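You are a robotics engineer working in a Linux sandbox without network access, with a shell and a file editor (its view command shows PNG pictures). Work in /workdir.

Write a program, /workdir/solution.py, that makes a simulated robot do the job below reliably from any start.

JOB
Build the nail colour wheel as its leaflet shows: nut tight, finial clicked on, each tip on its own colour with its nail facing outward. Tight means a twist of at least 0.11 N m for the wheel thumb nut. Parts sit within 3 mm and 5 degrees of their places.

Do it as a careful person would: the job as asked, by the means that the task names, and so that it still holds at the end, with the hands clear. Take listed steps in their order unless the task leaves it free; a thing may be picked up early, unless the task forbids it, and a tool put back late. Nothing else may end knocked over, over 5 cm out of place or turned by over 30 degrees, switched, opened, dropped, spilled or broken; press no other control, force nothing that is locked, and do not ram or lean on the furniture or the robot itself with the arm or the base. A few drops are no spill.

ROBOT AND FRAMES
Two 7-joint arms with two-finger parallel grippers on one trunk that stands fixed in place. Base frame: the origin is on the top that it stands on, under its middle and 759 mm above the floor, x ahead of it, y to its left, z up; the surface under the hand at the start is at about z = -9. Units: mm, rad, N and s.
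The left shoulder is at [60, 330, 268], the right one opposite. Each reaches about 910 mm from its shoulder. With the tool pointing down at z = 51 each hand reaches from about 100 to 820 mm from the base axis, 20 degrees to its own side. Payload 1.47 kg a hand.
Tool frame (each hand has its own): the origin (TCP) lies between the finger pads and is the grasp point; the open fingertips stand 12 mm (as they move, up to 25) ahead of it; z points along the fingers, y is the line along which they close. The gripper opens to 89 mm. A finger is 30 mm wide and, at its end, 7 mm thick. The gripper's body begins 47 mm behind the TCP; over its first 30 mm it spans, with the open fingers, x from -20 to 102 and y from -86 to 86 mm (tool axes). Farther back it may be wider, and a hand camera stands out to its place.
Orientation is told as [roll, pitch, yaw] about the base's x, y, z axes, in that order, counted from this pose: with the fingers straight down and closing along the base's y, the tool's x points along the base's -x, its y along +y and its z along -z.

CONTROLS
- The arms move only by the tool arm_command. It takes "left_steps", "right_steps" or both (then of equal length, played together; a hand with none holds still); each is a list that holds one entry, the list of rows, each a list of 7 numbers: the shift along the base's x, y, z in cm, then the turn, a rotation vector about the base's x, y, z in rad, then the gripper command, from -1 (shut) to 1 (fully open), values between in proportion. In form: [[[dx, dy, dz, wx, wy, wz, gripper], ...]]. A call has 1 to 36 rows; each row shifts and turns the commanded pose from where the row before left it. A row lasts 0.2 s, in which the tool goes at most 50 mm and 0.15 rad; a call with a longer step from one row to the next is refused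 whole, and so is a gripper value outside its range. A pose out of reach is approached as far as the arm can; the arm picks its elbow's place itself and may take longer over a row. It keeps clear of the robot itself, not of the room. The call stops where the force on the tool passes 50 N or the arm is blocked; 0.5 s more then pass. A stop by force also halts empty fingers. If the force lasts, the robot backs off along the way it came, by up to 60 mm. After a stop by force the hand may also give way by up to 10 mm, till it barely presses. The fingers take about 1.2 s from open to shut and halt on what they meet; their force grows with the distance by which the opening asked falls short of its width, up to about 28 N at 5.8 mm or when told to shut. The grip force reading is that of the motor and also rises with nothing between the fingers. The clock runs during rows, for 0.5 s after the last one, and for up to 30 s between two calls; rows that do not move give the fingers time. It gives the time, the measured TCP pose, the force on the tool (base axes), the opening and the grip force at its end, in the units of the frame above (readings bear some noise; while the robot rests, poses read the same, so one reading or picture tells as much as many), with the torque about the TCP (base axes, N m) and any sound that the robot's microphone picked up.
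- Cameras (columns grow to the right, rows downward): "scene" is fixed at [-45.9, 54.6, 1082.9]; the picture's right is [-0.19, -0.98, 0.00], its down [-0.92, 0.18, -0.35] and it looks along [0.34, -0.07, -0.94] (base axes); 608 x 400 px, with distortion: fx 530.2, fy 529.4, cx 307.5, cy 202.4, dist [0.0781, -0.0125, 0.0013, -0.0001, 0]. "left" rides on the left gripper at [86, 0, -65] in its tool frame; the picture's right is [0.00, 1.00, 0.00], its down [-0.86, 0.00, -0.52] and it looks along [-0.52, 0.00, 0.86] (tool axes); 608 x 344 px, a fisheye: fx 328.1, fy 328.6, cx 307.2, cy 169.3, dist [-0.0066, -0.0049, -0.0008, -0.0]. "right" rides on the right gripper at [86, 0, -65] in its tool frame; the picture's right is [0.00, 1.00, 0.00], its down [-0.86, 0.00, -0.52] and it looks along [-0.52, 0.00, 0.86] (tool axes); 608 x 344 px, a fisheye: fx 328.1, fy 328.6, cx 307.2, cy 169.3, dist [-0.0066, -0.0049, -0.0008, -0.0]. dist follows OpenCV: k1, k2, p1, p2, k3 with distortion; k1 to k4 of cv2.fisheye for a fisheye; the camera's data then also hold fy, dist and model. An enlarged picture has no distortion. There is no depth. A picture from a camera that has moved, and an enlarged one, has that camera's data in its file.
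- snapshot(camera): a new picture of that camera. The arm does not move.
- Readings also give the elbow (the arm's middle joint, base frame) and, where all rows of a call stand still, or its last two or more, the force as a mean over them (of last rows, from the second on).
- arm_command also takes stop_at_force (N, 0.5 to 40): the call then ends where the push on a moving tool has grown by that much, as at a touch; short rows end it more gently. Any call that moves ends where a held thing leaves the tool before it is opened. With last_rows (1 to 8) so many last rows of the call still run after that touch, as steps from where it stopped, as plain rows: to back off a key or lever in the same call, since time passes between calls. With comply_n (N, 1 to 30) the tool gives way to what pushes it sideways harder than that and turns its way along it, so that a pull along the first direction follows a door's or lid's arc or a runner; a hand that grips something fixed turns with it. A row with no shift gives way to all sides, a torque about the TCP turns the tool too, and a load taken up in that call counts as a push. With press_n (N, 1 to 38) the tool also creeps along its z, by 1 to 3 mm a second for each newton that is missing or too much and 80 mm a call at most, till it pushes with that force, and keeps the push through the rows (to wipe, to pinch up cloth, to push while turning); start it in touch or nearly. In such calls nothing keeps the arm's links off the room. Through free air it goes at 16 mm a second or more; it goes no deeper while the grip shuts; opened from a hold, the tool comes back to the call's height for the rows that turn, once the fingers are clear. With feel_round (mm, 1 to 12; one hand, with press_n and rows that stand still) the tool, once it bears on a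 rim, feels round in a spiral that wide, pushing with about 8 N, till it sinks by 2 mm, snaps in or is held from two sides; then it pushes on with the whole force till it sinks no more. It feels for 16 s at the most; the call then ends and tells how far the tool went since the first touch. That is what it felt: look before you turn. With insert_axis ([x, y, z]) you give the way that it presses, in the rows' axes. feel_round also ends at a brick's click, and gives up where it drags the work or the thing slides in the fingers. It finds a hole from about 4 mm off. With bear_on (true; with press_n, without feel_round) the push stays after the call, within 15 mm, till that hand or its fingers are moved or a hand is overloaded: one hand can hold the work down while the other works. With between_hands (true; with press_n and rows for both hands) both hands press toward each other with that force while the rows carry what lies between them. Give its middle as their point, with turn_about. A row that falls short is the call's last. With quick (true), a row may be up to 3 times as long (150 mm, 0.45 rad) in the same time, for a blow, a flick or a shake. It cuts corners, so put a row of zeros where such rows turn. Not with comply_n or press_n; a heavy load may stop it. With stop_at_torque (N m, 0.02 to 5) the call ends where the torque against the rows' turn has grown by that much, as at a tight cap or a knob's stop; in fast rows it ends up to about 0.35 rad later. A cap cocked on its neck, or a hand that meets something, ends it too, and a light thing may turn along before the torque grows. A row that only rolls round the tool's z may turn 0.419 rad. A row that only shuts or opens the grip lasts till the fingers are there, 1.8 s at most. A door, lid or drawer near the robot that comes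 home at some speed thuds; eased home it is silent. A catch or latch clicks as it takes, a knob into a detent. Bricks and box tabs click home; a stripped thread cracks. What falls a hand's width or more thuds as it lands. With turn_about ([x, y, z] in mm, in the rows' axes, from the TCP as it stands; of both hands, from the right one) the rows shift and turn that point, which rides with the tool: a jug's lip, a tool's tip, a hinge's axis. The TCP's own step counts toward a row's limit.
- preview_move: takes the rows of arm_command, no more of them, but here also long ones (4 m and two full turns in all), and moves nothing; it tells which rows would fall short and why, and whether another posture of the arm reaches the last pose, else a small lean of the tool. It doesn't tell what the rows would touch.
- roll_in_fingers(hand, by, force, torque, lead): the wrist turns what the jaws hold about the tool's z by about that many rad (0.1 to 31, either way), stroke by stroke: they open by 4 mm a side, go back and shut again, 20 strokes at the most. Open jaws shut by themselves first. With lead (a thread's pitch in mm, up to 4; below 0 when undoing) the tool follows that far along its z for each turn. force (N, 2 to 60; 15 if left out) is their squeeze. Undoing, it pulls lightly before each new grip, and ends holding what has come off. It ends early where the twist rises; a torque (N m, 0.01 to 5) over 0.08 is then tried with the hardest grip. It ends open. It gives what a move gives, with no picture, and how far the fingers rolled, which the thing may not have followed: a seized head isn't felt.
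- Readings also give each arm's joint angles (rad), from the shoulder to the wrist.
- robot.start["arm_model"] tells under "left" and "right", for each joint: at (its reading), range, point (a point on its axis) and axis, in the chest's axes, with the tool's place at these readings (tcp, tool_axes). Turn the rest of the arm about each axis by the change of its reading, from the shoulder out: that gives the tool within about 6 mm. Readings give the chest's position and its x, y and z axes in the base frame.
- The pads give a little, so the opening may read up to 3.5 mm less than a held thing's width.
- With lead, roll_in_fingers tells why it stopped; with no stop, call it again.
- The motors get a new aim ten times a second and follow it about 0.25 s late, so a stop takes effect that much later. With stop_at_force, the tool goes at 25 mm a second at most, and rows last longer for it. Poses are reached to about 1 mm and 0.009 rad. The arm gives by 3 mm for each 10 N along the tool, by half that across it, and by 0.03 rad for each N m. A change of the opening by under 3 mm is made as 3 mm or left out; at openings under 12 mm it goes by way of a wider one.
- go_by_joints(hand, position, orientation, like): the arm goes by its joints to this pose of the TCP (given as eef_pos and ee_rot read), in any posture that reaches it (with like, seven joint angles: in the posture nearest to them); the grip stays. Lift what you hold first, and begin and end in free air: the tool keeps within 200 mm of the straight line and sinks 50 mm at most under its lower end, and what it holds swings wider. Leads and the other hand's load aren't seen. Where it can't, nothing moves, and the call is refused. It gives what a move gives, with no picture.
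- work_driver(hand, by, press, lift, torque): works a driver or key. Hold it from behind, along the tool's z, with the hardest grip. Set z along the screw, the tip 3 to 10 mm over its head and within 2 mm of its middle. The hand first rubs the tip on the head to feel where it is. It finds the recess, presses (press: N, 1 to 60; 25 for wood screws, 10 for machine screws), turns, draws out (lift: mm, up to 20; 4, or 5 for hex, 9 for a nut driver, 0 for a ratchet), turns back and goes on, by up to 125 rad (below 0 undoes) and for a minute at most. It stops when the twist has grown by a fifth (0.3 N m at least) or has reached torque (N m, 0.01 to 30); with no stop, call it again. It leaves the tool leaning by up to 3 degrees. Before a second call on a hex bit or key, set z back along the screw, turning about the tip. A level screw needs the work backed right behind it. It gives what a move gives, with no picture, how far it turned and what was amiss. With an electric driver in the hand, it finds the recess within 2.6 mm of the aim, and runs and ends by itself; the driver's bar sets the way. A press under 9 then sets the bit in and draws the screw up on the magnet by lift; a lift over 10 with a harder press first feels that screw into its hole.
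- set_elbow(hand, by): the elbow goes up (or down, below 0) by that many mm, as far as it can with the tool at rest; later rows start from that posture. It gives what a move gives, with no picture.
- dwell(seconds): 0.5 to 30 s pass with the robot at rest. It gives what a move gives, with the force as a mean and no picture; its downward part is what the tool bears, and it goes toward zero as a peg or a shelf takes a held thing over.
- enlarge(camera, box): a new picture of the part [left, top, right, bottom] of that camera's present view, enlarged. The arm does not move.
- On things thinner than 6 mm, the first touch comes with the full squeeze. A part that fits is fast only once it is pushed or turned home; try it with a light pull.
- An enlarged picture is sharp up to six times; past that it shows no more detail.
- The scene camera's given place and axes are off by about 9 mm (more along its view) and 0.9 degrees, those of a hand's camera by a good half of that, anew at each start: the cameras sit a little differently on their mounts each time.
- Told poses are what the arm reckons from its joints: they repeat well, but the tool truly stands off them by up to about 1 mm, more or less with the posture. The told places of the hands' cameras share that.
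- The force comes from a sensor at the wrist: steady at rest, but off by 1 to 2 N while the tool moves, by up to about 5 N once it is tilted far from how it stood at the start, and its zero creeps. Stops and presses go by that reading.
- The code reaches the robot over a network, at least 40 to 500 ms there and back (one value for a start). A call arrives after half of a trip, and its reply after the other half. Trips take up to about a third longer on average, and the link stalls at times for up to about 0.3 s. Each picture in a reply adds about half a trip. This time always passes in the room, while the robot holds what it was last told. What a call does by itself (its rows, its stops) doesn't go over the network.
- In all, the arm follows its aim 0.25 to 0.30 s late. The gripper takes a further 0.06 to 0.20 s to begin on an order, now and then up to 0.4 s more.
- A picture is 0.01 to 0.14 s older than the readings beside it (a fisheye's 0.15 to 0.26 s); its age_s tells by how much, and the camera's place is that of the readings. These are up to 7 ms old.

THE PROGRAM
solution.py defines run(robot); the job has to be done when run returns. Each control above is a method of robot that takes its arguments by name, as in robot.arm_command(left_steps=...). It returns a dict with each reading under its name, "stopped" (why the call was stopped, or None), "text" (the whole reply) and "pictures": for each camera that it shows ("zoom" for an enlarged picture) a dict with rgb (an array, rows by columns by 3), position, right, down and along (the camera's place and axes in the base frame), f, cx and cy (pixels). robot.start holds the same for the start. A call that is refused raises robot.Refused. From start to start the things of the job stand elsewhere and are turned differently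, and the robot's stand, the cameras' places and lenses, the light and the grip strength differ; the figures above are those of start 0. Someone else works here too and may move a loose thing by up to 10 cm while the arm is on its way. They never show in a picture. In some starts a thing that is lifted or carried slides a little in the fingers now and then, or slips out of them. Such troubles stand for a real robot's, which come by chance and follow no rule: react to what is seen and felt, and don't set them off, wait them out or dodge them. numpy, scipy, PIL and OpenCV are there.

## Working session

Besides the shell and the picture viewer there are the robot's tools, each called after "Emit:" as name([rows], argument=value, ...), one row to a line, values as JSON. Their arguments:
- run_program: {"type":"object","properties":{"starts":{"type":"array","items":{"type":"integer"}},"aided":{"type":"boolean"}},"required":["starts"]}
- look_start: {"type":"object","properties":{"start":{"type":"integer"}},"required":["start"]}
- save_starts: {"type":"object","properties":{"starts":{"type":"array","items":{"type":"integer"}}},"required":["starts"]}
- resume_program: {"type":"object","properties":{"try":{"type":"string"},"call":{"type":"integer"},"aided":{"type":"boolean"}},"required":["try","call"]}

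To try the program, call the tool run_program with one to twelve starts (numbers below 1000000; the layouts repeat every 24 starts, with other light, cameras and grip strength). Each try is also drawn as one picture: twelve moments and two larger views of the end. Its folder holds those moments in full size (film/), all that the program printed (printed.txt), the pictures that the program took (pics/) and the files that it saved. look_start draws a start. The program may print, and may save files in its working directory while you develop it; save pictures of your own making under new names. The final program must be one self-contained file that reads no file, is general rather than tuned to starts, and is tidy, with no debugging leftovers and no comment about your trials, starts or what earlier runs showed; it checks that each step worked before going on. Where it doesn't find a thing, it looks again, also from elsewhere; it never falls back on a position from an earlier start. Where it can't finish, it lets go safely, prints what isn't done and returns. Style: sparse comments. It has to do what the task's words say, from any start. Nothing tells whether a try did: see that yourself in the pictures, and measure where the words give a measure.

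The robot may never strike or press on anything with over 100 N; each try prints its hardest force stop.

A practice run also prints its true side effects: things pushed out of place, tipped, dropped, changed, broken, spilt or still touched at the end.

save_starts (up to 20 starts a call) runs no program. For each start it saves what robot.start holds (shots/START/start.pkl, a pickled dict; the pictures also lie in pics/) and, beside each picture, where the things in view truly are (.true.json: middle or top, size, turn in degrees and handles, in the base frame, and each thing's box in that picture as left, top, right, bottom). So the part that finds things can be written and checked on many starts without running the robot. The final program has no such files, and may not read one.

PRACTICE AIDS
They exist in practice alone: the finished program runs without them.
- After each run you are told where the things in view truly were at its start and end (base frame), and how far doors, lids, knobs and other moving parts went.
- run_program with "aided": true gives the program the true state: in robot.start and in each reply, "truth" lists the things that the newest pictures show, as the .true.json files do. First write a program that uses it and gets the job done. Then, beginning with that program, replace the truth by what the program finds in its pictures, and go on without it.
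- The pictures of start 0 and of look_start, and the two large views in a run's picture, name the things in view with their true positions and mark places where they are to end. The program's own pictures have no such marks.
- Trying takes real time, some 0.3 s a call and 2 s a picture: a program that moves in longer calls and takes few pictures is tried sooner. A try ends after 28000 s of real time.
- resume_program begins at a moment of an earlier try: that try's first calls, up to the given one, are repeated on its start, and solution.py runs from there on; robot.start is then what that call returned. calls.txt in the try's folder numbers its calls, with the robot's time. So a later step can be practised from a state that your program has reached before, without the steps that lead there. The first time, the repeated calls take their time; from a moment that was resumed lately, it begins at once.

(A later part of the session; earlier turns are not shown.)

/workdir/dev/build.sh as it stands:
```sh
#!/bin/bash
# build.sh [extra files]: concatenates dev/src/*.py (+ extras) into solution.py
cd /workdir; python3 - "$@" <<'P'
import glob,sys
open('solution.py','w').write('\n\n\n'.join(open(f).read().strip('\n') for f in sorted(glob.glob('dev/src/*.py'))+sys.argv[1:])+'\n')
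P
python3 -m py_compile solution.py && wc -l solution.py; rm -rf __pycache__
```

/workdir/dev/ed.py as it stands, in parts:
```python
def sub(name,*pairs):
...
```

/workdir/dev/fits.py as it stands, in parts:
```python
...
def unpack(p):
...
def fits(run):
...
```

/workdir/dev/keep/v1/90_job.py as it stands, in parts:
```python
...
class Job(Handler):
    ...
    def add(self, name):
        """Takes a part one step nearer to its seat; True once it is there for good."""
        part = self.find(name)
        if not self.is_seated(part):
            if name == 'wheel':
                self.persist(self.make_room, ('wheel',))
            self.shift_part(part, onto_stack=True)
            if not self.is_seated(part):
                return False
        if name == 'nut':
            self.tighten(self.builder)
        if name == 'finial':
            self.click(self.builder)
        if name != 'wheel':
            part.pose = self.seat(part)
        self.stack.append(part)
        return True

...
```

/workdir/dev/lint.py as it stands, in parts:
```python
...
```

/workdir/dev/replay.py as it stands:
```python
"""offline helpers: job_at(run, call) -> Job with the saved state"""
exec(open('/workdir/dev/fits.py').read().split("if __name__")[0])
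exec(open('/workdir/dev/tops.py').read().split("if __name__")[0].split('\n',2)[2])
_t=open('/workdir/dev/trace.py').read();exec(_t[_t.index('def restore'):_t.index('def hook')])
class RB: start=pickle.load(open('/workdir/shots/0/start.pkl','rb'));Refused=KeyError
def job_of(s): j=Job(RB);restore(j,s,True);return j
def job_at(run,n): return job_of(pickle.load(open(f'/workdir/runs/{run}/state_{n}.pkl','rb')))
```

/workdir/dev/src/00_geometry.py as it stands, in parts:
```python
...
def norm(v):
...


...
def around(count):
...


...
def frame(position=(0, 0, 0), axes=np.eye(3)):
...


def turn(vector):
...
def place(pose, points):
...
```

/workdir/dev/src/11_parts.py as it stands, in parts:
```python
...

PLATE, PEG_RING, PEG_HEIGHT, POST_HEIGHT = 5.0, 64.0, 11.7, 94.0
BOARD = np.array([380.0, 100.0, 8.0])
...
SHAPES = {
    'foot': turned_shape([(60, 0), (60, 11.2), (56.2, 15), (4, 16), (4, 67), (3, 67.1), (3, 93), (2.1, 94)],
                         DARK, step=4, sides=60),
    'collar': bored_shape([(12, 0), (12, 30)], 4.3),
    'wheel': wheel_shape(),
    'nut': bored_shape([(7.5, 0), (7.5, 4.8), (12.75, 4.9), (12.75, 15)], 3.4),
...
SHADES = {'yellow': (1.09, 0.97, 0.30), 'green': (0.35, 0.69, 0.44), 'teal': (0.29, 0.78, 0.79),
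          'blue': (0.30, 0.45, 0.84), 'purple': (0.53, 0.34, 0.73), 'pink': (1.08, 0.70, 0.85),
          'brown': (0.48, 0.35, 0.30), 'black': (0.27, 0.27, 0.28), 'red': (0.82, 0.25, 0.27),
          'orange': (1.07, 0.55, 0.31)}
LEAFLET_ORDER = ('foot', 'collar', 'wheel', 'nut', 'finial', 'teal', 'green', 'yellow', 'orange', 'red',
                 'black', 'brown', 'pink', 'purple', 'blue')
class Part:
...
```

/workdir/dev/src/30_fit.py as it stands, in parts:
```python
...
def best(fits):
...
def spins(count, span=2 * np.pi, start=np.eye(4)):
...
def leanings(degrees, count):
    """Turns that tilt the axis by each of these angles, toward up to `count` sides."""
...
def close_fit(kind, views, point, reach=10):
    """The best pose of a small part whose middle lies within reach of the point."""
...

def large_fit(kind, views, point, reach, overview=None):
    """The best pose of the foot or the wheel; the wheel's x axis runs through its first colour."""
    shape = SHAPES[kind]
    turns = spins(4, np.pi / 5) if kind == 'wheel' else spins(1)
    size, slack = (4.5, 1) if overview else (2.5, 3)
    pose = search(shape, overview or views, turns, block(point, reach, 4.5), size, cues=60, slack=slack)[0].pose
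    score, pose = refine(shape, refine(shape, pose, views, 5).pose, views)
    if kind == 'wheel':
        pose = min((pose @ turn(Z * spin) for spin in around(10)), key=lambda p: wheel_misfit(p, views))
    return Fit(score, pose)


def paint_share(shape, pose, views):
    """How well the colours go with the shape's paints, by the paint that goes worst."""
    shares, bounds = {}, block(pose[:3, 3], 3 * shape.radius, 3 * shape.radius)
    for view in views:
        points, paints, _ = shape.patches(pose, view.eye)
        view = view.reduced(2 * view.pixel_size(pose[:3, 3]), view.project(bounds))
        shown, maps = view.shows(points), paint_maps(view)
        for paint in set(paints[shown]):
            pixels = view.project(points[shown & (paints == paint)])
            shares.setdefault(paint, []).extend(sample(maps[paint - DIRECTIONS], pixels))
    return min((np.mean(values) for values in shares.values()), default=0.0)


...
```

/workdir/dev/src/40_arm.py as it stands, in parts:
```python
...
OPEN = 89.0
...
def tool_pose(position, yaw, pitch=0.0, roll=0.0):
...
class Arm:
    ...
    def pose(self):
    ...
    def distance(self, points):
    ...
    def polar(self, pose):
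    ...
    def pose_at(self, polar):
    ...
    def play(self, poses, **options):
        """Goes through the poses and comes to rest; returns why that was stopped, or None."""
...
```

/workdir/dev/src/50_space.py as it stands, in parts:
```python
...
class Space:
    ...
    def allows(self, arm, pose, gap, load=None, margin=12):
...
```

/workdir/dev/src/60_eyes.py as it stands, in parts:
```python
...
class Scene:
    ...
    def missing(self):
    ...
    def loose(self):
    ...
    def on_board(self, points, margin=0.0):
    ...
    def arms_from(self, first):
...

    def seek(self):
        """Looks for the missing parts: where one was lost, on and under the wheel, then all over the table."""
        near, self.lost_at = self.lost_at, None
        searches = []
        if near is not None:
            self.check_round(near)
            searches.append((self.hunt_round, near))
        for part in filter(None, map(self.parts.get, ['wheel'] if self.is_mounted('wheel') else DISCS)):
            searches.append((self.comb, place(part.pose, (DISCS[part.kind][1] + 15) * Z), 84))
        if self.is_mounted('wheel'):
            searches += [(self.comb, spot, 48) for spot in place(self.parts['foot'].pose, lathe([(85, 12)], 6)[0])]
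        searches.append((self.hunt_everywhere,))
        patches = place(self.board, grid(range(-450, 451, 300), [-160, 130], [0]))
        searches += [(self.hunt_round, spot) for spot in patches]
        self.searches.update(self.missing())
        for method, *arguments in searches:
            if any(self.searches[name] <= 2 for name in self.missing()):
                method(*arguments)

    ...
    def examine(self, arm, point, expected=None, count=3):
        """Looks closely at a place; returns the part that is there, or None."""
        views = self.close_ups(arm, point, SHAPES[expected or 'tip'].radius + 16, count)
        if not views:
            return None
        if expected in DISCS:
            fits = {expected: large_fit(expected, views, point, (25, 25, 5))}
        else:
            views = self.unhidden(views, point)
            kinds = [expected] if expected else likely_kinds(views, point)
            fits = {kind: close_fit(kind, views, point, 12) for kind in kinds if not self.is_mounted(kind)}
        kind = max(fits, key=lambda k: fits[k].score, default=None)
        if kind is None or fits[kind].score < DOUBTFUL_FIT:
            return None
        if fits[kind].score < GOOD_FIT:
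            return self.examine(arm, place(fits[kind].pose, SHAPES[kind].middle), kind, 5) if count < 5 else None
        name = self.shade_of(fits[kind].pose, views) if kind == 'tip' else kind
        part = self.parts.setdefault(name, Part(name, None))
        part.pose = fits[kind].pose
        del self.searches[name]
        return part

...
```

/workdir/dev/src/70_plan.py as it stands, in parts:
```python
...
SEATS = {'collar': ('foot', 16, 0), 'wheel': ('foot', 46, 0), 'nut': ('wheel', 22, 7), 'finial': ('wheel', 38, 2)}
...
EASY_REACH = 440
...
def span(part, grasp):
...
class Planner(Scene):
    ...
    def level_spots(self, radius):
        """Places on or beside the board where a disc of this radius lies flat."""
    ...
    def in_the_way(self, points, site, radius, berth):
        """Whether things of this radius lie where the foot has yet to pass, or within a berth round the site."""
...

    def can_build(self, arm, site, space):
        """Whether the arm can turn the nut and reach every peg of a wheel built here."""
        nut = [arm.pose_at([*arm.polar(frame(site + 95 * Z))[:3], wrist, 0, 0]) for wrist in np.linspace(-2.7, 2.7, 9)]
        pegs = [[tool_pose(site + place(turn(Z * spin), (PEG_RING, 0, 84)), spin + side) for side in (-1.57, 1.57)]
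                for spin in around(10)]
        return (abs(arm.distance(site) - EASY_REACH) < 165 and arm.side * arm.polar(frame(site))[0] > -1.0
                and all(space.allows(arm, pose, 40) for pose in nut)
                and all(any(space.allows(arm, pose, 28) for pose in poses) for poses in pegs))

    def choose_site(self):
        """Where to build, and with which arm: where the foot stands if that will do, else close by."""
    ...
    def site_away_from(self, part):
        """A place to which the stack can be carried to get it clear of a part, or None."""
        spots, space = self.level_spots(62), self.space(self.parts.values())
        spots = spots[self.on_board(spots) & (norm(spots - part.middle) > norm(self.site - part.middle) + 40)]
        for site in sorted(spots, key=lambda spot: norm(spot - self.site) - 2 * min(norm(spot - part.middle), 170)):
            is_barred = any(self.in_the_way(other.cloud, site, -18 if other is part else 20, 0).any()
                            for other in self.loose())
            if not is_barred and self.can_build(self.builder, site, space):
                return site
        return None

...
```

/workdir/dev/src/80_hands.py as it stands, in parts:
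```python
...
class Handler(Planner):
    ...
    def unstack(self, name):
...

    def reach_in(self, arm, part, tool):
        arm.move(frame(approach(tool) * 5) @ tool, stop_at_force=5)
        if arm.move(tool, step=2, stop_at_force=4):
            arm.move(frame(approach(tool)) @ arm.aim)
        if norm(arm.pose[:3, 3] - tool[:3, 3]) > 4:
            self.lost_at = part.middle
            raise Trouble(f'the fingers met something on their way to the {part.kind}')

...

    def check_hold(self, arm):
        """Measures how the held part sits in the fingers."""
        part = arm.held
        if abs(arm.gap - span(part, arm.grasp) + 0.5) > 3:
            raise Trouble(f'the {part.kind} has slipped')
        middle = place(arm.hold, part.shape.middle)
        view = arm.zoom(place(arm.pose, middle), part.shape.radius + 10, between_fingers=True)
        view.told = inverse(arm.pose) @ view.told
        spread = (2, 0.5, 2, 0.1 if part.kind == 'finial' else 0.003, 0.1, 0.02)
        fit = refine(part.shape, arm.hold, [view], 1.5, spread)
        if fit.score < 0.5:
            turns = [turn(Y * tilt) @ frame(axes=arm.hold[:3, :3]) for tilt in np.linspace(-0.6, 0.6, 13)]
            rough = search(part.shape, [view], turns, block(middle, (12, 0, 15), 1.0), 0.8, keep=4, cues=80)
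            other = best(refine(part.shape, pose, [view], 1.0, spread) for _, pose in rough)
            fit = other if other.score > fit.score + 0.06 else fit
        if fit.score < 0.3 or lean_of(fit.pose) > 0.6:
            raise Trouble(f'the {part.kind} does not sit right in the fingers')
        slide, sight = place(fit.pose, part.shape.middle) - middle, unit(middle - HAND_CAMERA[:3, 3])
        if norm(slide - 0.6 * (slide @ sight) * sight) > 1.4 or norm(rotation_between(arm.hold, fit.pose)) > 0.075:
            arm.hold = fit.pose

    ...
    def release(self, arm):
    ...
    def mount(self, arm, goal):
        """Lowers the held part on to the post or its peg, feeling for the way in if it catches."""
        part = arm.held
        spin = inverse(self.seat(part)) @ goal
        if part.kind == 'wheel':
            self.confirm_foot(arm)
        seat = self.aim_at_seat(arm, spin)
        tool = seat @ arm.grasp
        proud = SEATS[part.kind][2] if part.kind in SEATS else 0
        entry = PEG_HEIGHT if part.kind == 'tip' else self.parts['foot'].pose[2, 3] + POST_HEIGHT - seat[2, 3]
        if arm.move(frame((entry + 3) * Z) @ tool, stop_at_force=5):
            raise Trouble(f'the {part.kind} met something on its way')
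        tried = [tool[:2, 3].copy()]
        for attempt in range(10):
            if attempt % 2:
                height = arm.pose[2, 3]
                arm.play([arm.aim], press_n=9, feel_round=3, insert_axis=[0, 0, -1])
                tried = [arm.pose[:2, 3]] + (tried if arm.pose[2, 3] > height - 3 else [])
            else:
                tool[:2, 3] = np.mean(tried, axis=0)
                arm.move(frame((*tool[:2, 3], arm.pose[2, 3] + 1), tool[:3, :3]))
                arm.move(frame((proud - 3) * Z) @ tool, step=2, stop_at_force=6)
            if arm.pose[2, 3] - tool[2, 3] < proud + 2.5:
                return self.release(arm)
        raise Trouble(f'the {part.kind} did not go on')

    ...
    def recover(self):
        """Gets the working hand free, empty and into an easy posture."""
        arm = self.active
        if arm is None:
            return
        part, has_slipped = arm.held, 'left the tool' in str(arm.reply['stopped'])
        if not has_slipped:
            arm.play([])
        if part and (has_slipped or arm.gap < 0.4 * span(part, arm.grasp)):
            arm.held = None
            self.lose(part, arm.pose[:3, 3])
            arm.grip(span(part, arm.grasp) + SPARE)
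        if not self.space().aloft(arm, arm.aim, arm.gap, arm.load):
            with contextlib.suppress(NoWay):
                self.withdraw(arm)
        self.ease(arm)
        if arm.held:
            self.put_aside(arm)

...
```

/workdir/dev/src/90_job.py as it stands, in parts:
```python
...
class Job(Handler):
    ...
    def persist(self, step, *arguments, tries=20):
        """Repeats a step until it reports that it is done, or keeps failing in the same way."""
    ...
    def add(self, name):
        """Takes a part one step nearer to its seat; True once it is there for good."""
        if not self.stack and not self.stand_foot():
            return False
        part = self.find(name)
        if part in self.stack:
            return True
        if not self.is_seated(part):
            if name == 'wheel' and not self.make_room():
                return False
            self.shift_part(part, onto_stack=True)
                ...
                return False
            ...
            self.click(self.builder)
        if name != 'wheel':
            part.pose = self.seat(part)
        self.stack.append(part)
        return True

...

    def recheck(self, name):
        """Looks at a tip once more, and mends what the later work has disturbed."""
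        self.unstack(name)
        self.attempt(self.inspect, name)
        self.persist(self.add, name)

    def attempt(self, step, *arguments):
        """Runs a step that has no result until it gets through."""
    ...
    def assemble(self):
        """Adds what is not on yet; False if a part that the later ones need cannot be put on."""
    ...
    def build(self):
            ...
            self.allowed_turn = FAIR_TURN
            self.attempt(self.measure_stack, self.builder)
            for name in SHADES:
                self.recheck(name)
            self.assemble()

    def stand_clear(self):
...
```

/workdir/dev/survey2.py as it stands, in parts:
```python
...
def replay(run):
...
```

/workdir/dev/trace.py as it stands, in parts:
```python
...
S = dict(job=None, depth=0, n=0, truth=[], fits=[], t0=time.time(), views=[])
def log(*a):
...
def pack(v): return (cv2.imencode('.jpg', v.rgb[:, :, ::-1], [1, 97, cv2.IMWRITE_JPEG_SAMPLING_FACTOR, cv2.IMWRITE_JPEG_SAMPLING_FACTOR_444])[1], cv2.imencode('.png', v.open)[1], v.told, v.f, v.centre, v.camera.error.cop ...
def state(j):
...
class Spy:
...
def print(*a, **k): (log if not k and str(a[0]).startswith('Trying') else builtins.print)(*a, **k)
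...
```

```bash
cd /workdir && cat dev/ed.py | head -20; cat > /tmp/e.py <<'E'
from ed import sub
sub('80',("""            if arm.pose[2, 3] - tool[2, 3] < proud + 2.5:
                return self.release(arm)
""","""            if arm.pose[2, 3] - tool[2, 3] < proud + 2.5 or self.has_dropped(arm):
                return self.release(arm)
"""),
("""    def check_hold(self, arm):
""","""    def has_dropped(self, arm):
        return 'left the tool' in str(arm.reply['stopped']) or arm.gap < 0.4 * span(arm.held, arm.grasp)

    def check_hold(self, arm):
"""),
("""        part, has_slipped = arm.held, 'left the tool' in str(arm.reply['stopped'])
        if not has_slipped:
            arm.play([])
        if part and (has_slipped or arm.gap < 0.4 * span(part, arm.grasp)):
""","""        part = arm.held
        if not (part and self.has_dropped(arm)):
            arm.play([])
        if part and self.has_dropped(arm):
"""),
("""    def reach_in(self, arm, part, tool):
""","""    def seek(self):
        \"\"\"A part that slipped out over the post may have slid down it, as far as its seat or the post's step.\"\"\"
        name = next(itertools.filterfalse(self.is_mounted, LEAFLET_ORDER), None)
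        if name in SEATS and name not in self.parts:
            part = Part(name, None)
            seat, step = self.seat(part)[:3, 3], place(self.parts['foot'].pose, POST_STEP * Z)
            for spot in [seat] + [step] * bool(step[2] > seat[2] + 5):
                if self.examine(self.builder, spot + part.shape.middle, name):
                    break
        super().seek()

    def reach_in(self, arm, part, tool):
"""))
sub('11',("PLATE, PEG_RING, PEG_HEIGHT, POST_HEIGHT = 5.0, 64.0, 11.7, 94.0","PLATE, PEG_RING, PEG_HEIGHT, POST_STEP, POST_HEIGHT = 5.0, 64.0, 11.7, 67.0, 94.0"))
sub('70',("def can_build(self, arm, site, space):","def can_build(self, arm, site, space, leeway=165):"),
("EASY_REACH) < 165 and","EASY_REACH) < leeway and"),
("""        for site in sorted(spots, key=lambda spot: norm(spot - self.site) - 2 * min(norm(spot - part.middle), 170)):
""","""        spots = sorted(spots, key=lambda spot: norm(spot - self.site) - 2 * min(norm(spot - part.middle), 170))
        for leeway, site in itertools.product((165, 230), spots):
"""),
("self.can_build(self.builder, site, space):","self.can_build(self.builder, site, space, leeway):"))
sub('30',("def large_fit(kind, views, point, reach, overview=None):","def large_fit(kind, views, point, reach, overview=None, tilts=(0,)):"),
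("""    turns = spins(4, np.pi / 5) if kind == 'wheel' else spins(1)
""","""    turns = [spin for lean in leanings(tilts, 45) for spin in spins(4 if kind == 'wheel' else 1, np.pi / 5, lean)]
"""),
("""def paint_share(""","""def disc_fit(kind, views, point):
    \"\"\"The foot or the wheel near a point, be it lying flat or leaning on something.\"\"\"
    flat = large_fit(kind, views, point, (25, 25, 5))
    if flat.score > 0.5:
        return flat
    return best([flat, large_fit(kind, views, point + 10 * Z, (32, 32, 27), tilts=range(0, 50, 8))])


def paint_share("""))
sub('60',("large_fit(expected, views, point, (25, 25, 5))","disc_fit(expected, views, point)"))
sub('90',("""        if name != 'wheel':
            part.pose = self.seat(part)
""","""        if name == 'wheel':
            self.searches.clear()
        else:
            part.pose = self.seat(part)
"""),
("""    def recheck(self, name):
        \"\"\"Looks at a tip once more, and mends what the later work has disturbed.\"\"\"
        self.unstack(name)
        self.attempt(self.inspect, name)
        self.persist(self.add, name)
""","""    def recheck(self):
        \"\"\"Looks at each tip once more and mends what the later work has disturbed; True if none needed it.\"\"\"
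        picks = len(self.tried)
        self.attempt(self.measure_stack, self.builder)
        for name in SHADES:
            self.unstack(name)
            self.attempt(self.inspect, name)
            self.persist(self.add, name)
        self.assemble()
        return len(self.tried) == picks
"""),
("""            self.attempt(self.measure_stack, self.builder)
            for name in SHADES:
                self.recheck(name)
            self.assemble()
""","""            self.persist(self.recheck, tries=3)
"""))
E
PYTHONPATH=dev python3 /tmp/e.py; dev/build.sh; python3 dev/lint.py; sed -n 1,40p dev/fits.py
```

```text
def sub(name,*pairs):
    import glob
    p=glob.glob(f'/workdir/dev/src/{name}*.py')[0] if name[0].isdigit() else name;s=open(p).read()
    for pr in pairs:
        if len(pr)==2: assert s.count(pr[0])==1,(s.count(pr[0]),pr[0]);s=s.replace(*pr)
        else:
            a=s.index(pr[0]);b=s.index(pr[1],a+1) if pr[1] else len(s);s=s[:a]+pr[2]+s[b:]
    open(p,'w').write(s)
2338 solution.py
undefined set()
attrs set()
unused []
long []
"""fits.py RUN CALL...: draws the saved fits -> /tmp/m.png"""
exec(open('/workdir/dev/off.py').read())
def unpack(p):
    v=View.__new__(View);v.rgb=cv2.imdecode(p[0],1)[:,:,::-1].copy();v.open=cv2.imdecode(p[1],0);v.told,v.f,v.centre=p[2:5];v.camera=Camera();v.camera.error,v.camera.gain=p[5:7];return v
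def fits(run):
    with open(f'/workdir/runs/{run}/fits.pkl','rb') as f:
        while 1:
            try: yield pickle.load(f)
            except EOFError: return
if __name__=='__main__':
    ims=[];S=int(os.environ.get('S',300))
    for n,tag,kind,score,pose,start,P,T in fits(sys.argv[1]):
        if str(n) in sys.argv[2:]:
            V=[unpack(p) for p in P];print(n,tag,kind,round(score,2),[round(float(refine(SHAPES[kind],pose,[v],.5,(1e-3,)*3+(1e-4,)*3).score),2) for v in V]);ims+=[draw(v,SHAPES[kind],pose,S,SHAPES[kind].radius*1.6) for v in V]
    tile(ims,int(os.environ.get('C',3)))
```

```bash
cd /workdir && cat > /tmp/a.py <<'E'
exec(open('/workdir/dev/replay.py').read())
import time
for run in sys.argv[1:]:
    j=job_at(run,'end');last={}
    for n,tag,kind,score,pose,start,P,T in fits(run):
        if tag=='examine' and kind in('foot','collar','wheel','nut') and norm((pose-j.parts['foot'].pose)[:2,3])<15: last[kind]=(pose,P)
    out=[]
    for have,want,zs in (('foot','collar',(16,67)),('foot','wheel',(46,67)),('wheel','nut',(22,)),('nut','finial',(16,))):
        if have not in last: continue
        pose,P=last[have];V=[unpack(p) for p in P]
        for z in zs:
            pt=pose[:3,3]+z*Z+SHAPES[want].middle;t=time.time()
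            f=disc_fit(want,V,pt) if want=='wheel' else close_fit(want,V,pt,12)
            out.append(f'{want}{z}:{f.score:.2f}({time.time()-t:.0f}s)')
    print(run,*out)
E
cat dev/par.sh; dev/par.sh /tmp/a.py 030_start1009 030_start1010 030_start1012 030_start1014 030_start1016 030_start1018 031_start147 031_start151
```

```text
#!/bin/bash
# par.sh script starts... : runs on two cores
export OMP_NUM_THREADS=1; s=$1; shift; a=("$@"); n=$(( (${#a[@]}+1)/2 ))
python3 $s ${a[@]:0:n} > /tmp/o1 2>&1 & python3 $s ${a[@]:n} > /tmp/o2 2>&1; wait; cat /tmp/o1 /tmp/o2 | sed 's/np.float[0-9]*//g'
030_start1009 collar16:0.09(1s) collar67:0.16(1s) wheel46:0.05(10s) wheel67:0.10(9s) nut22:0.14(1s) finial16:0.21(1s)
030_start1010 collar16:0.11(1s) collar67:0.12(1s) wheel46:0.10(10s) wheel67:0.18(10s) nut22:0.17(1s) finial16:0.22(1s)
030_start1012 collar16:0.13(1s) collar67:0.14(1s) wheel46:0.06(10s) wheel67:0.07(11s) nut22:0.22(1s) finial16:0.18(1s)
030_start1014 collar16:0.11(1s) collar67:0.14(1s) wheel46:0.07(10s) wheel67:0.13(10s) nut22:0.14(1s) finial16:0.21(1s)
030_start1016 collar16:0.10(1s) collar67:0.15(1s) wheel46:0.06(9s) wheel67:0.07(9s) nut22:0.20(1s) finial16:0.21(1s)
030_start1018 collar16:0.12(1s) collar67:0.14(1s) wheel46:0.06(10s) wheel67:0.09(10s) nut22:0.18(1s) finial16:0.19(1s)
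031_start147
031_start151 collar16:0.11(1s) collar67:0.15(1s) wheel46:0.04(10s) wheel67:0.08(11s) nut22:0.19(1s) finial16:0.20(1s)
```

```bash
cd /workdir && cat > dev/t_drop2.py <<'E'
S['cap']=5000
PLAN={}
_get=Spy.__getattr__
def get(self,name):
    call=_get(self,name)
    if name!='arm_command': return call
    def slipping(**k):
        j=S['job'];arm=j and j.active;part=arm and arm.held
        if not part: return call(**k)
        if not PLAN:
            rng=np.random.default_rng(int(arm.reply['time']*100))
            PLAN.update(wheel=rng.integers(5,32),x=0);PLAN[rng.choice(['collar','nut','finial'])]=rng.integers(5,36)
            PLAN[rng.choice(list(SHADES))]=rng.integers(5,25)
        key=arm.name+'_steps';rows=k[key][0]
        if part.name not in PLAN or 'press_n' in k: return call(**k)
        for i,row in enumerate(rows):
            PLAN[part.name]-=norm(np.array(row[:6]))>1e-3
            if PLAN[part.name]<=0:
                del PLAN[part.name];g=2*(arm.gap+12)/OPEN-1;rest=(rows[i:i+4]+[[0.]*7]*4)[:4]
                call(**{**k,key:[(rows[:i]+[r[:6]+[g] for r in rest])[:36]]})
                r=dict(call(**{key:[[[0.]*6+[-1.]]]}));r['stopped']='the held thing left the tool'
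                T=self.r.snapshot(camera='scene').get('truth',[])
                log('DROP',part.name,r[arm.name+'_eef_pos'],[(t['name'][-12:],np.round(t['centre']).tolist(),t['tilt']) for t in T if 'centre' in t and norm((np.array(t['centre'])-r[arm.name+'_eef_pos'])[:2])<130])
                return r
        return call(**k)
    return slipping
Spy.__getattr__=get
_close=Job.close_ups
def close_ups(j,arm,point,radius,count):
    V=_close(j,arm,point,radius,count)
    if radius>60 and PLAN and j.missing():
        with open('drops.pkl','ab') as o: pickle.dump((S['n'],point,radius,state(j),[pack(v) for v in V],S['truth']),o)
    return V
Job.close_ups=close_ups
E
dev/build.sh dev/trace.py dev/t_drop2.py && python3 dev/smoke.py; cat dev/smoke.py | head -30; cat > /tmp/a.py <<'E'
exec(open('/workdir/dev/replay.py').read())
j=job_at('031_start164',614);s=j.site_away_from(j.parts['finial']);print(s,j.builder.distance(s))
E
python3 /tmp/a.py; timeout 500 python3 dev/mock.py 44 2>&1 | tail -3
```

```text
2488 solution.py
smoke ok
"""runs the built solution.py against a dummy robot for some calls"""
import os,pickle,runpy,numpy as np
from scipy.spatial.transform import Rotation
os.makedirs('/tmp/smoke',exist_ok=True);os.chdir('/tmp/smoke');G=runpy.run_path('/workdir/solution.py');ST=pickle.load(open('/workdir/shots/0/start.pkl','rb'))
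class Done(BaseException): pass
class R:
    Refused=KeyError;start=ST;r=dict(ST,stopped=None,text='ok');n=0
    def arm_command(s,**k):
        h='left' if 'left_steps' in k else 'right';p=G['tool_pose'](s.r[h+'_eef_pos'],*s.r[h+'_ee_rot'][::-1])
        for r in k[h+'_steps'][0]: p=G['frame'](p[:3,3]+10*np.array(r[:3]),(G['turn'](r[3:6])@p)[:3,:3])
        s.r[h+'_eef_pos']=p[:3,3];s.r[h+'_ee_rot']=Rotation.from_matrix((p@G['POINT_DOWN'])[:3,:3]).as_euler('ZYX')[::-1];return dict(s.r)
    def set_elbow(s,**k): return dict(s.r)
    go_by_joints=preview_move=set_elbow
    def enlarge(s,**k):
        s.n+=1
        if s.n>43: raise Done
        return dict(pictures=dict(zoom=ST['pictures']['left']))
try: G['run'](R())
except Done: print('smoke ok')
44 15/15 n19 44s/915 mc4 fin79(r488 l4 b7.3 c21)>79/l4 tip91(r653 l14 b6.9 c15)>90/l15Traceback (most recent call last):
  File "/tmp/a.py", line 2, in <module>
    j=job_at('031_start164',614);s=j.site_away_from(j.parts['finial']);print(s,j.builder.distance(s))
                                                                               ~~~~~~~~~~~~~~~~~~^^^
  File "/workdir/dev/src/40_arm.py", line 85, in distance
    return norm((points - self.shoulder)[..., :2])
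                 ~~~~~~~^~~~~~~~~~~~~~~
TypeError: unsupported operand type(s) for -: 'NoneType' and 'float'
```

```bash
cd /workdir && cat > /tmp/a.py <<'E'
exec(open('/workdir/dev/replay.py').read())
j=self=job_at('031_start164',614);part=j.parts['finial']
spots, space = self.level_spots(62), self.space(self.parts.values())
spots = spots[self.on_board(spots) & (norm(spots - part.middle) > norm(self.site - part.middle) + 40)]
spots=[s for s in sorted(spots, key=lambda spot: norm(spot - self.site)) if not any(self.in_the_way(other.cloud, s, -18 if other is part else 20, 0).any() for other in self.loose())]
for site in spots[:60:8]:
  for arm in j.arms:
    nut = [arm.pose_at([*arm.polar(frame(site + 95 * Z))[:3], wrist, 0, 0]) for wrist in np.linspace(-2.7, 2.7, 9)]
    pegs = [[tool_pose(site + place(turn(Z * spin), (PEG_RING, 0, 84)), spin + side) for side in (-1.57, 1.57)] for spin in around(10)]
    print(site.round(),arm.name,arm.distance(site).round(),arm.polar(frame(site))[0].round(2),sum(space.allows(arm, pose, 40) for pose in nut),sum(any(space.allows(arm, pose, 28) for pose in poses) for poses in pegs),end=' | ')
  print()
E
python3 /tmp/a.py
```

```text
[ 329. -238.    4.] left 629.0 -1.13 9 10 | [ 329. -238.    4.] right 285.0 0.33 9 6 | 
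[ 319. -218.    4.] left 606.0 -1.13 9 10 | [ 319. -218.    4.] right 283.0 0.41 9 6 | 
[ 317. -204.    4.] left 593.0 -1.12 9 10 | [ 317. -204.    4.] right 287.0 0.46 9 7 | 
[ 305. -220.    4.] left 602.0 -1.15 9 10 | [ 305. -220.    4.] right 269.0 0.42 9 6 | 
[ 303. -256.    4.] left 634.0 -1.18 9 9 | [ 303. -256.    4.] right 254.0 0.3 9 5 | 
[ 295. -250.    4.] left 626.0 -1.19 9 10 | [ 295. -250.    4.] right 248.0 0.33 0 4 | 
[ 295. -200.    4.] left 580.0 -1.15 9 10 | [ 295. -200.    4.] right 269.0 0.51 9 6 | 
[ 306. -170.    4.] left 557.0 -1.11 9 10 | [ 306. -170.    4.] right 293.0 0.58 9 7 | 
```

```bash
cd /workdir && cat > /tmp/e.py <<'E'
from ed import sub
sub('70',("    def can_build(","    def choose_site(","""    def can_build(self, arms, site, space):
        \"\"\"Whether the first arm can turn the nut of a wheel built here, and one of them can reach each peg.\"\"\"
        post = arms[0].polar(frame(site + 95 * Z))[:3]
        nut = [arms[0].pose_at([*post, wrist, 0, 0]) for wrist in np.linspace(-2.7, 2.7, 9)]
        pegs = [[tool_pose(site + place(turn(Z * spin), (PEG_RING, 0, 84)), spin + side) for side in (-1.57, 1.57)]
                for spin in around(10)]
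        return (abs(post[1] - EASY_REACH) < 165 and arms[0].side * post[0] > -1.0
                and all(space.allows(arms[0], pose, 40) for pose in nut)
                and all(any(space.allows(arm, pose, 28) for arm in arms for pose in poses) for poses in pegs))

"""),
("self.can_build(arm, site, space)","self.can_build([arm], site, space)"),
("for leeway, site in itertools.product((165, 230), spots):","for arms, site in itertools.product(([self.builder], self.arms_from(self.builder)), spots):"),
("self.can_build(self.builder, site, space, leeway)","self.can_build(arms, site, space)"))
E
PYTHONPATH=dev python3 /tmp/e.py; cat > /tmp/a.py <<'E'
exec(open('/workdir/dev/replay.py').read())
j=job_at('031_start164',614);s=j.site_away_from(j.parts['finial']);print(s,j.builder.distance(s))
E
python3 /tmp/a.py; dev/build.sh; python3 dev/lint.py; dev/build.sh dev/trace.py dev/t_drop2.py && python3 dev/smoke.py
```

```text
[ 283.62 -165.72    3.55] 277.4788019375694
2339 solution.py
undefined set()
attrs set()
unused []
long []
2489 solution.py
smoke ok
```

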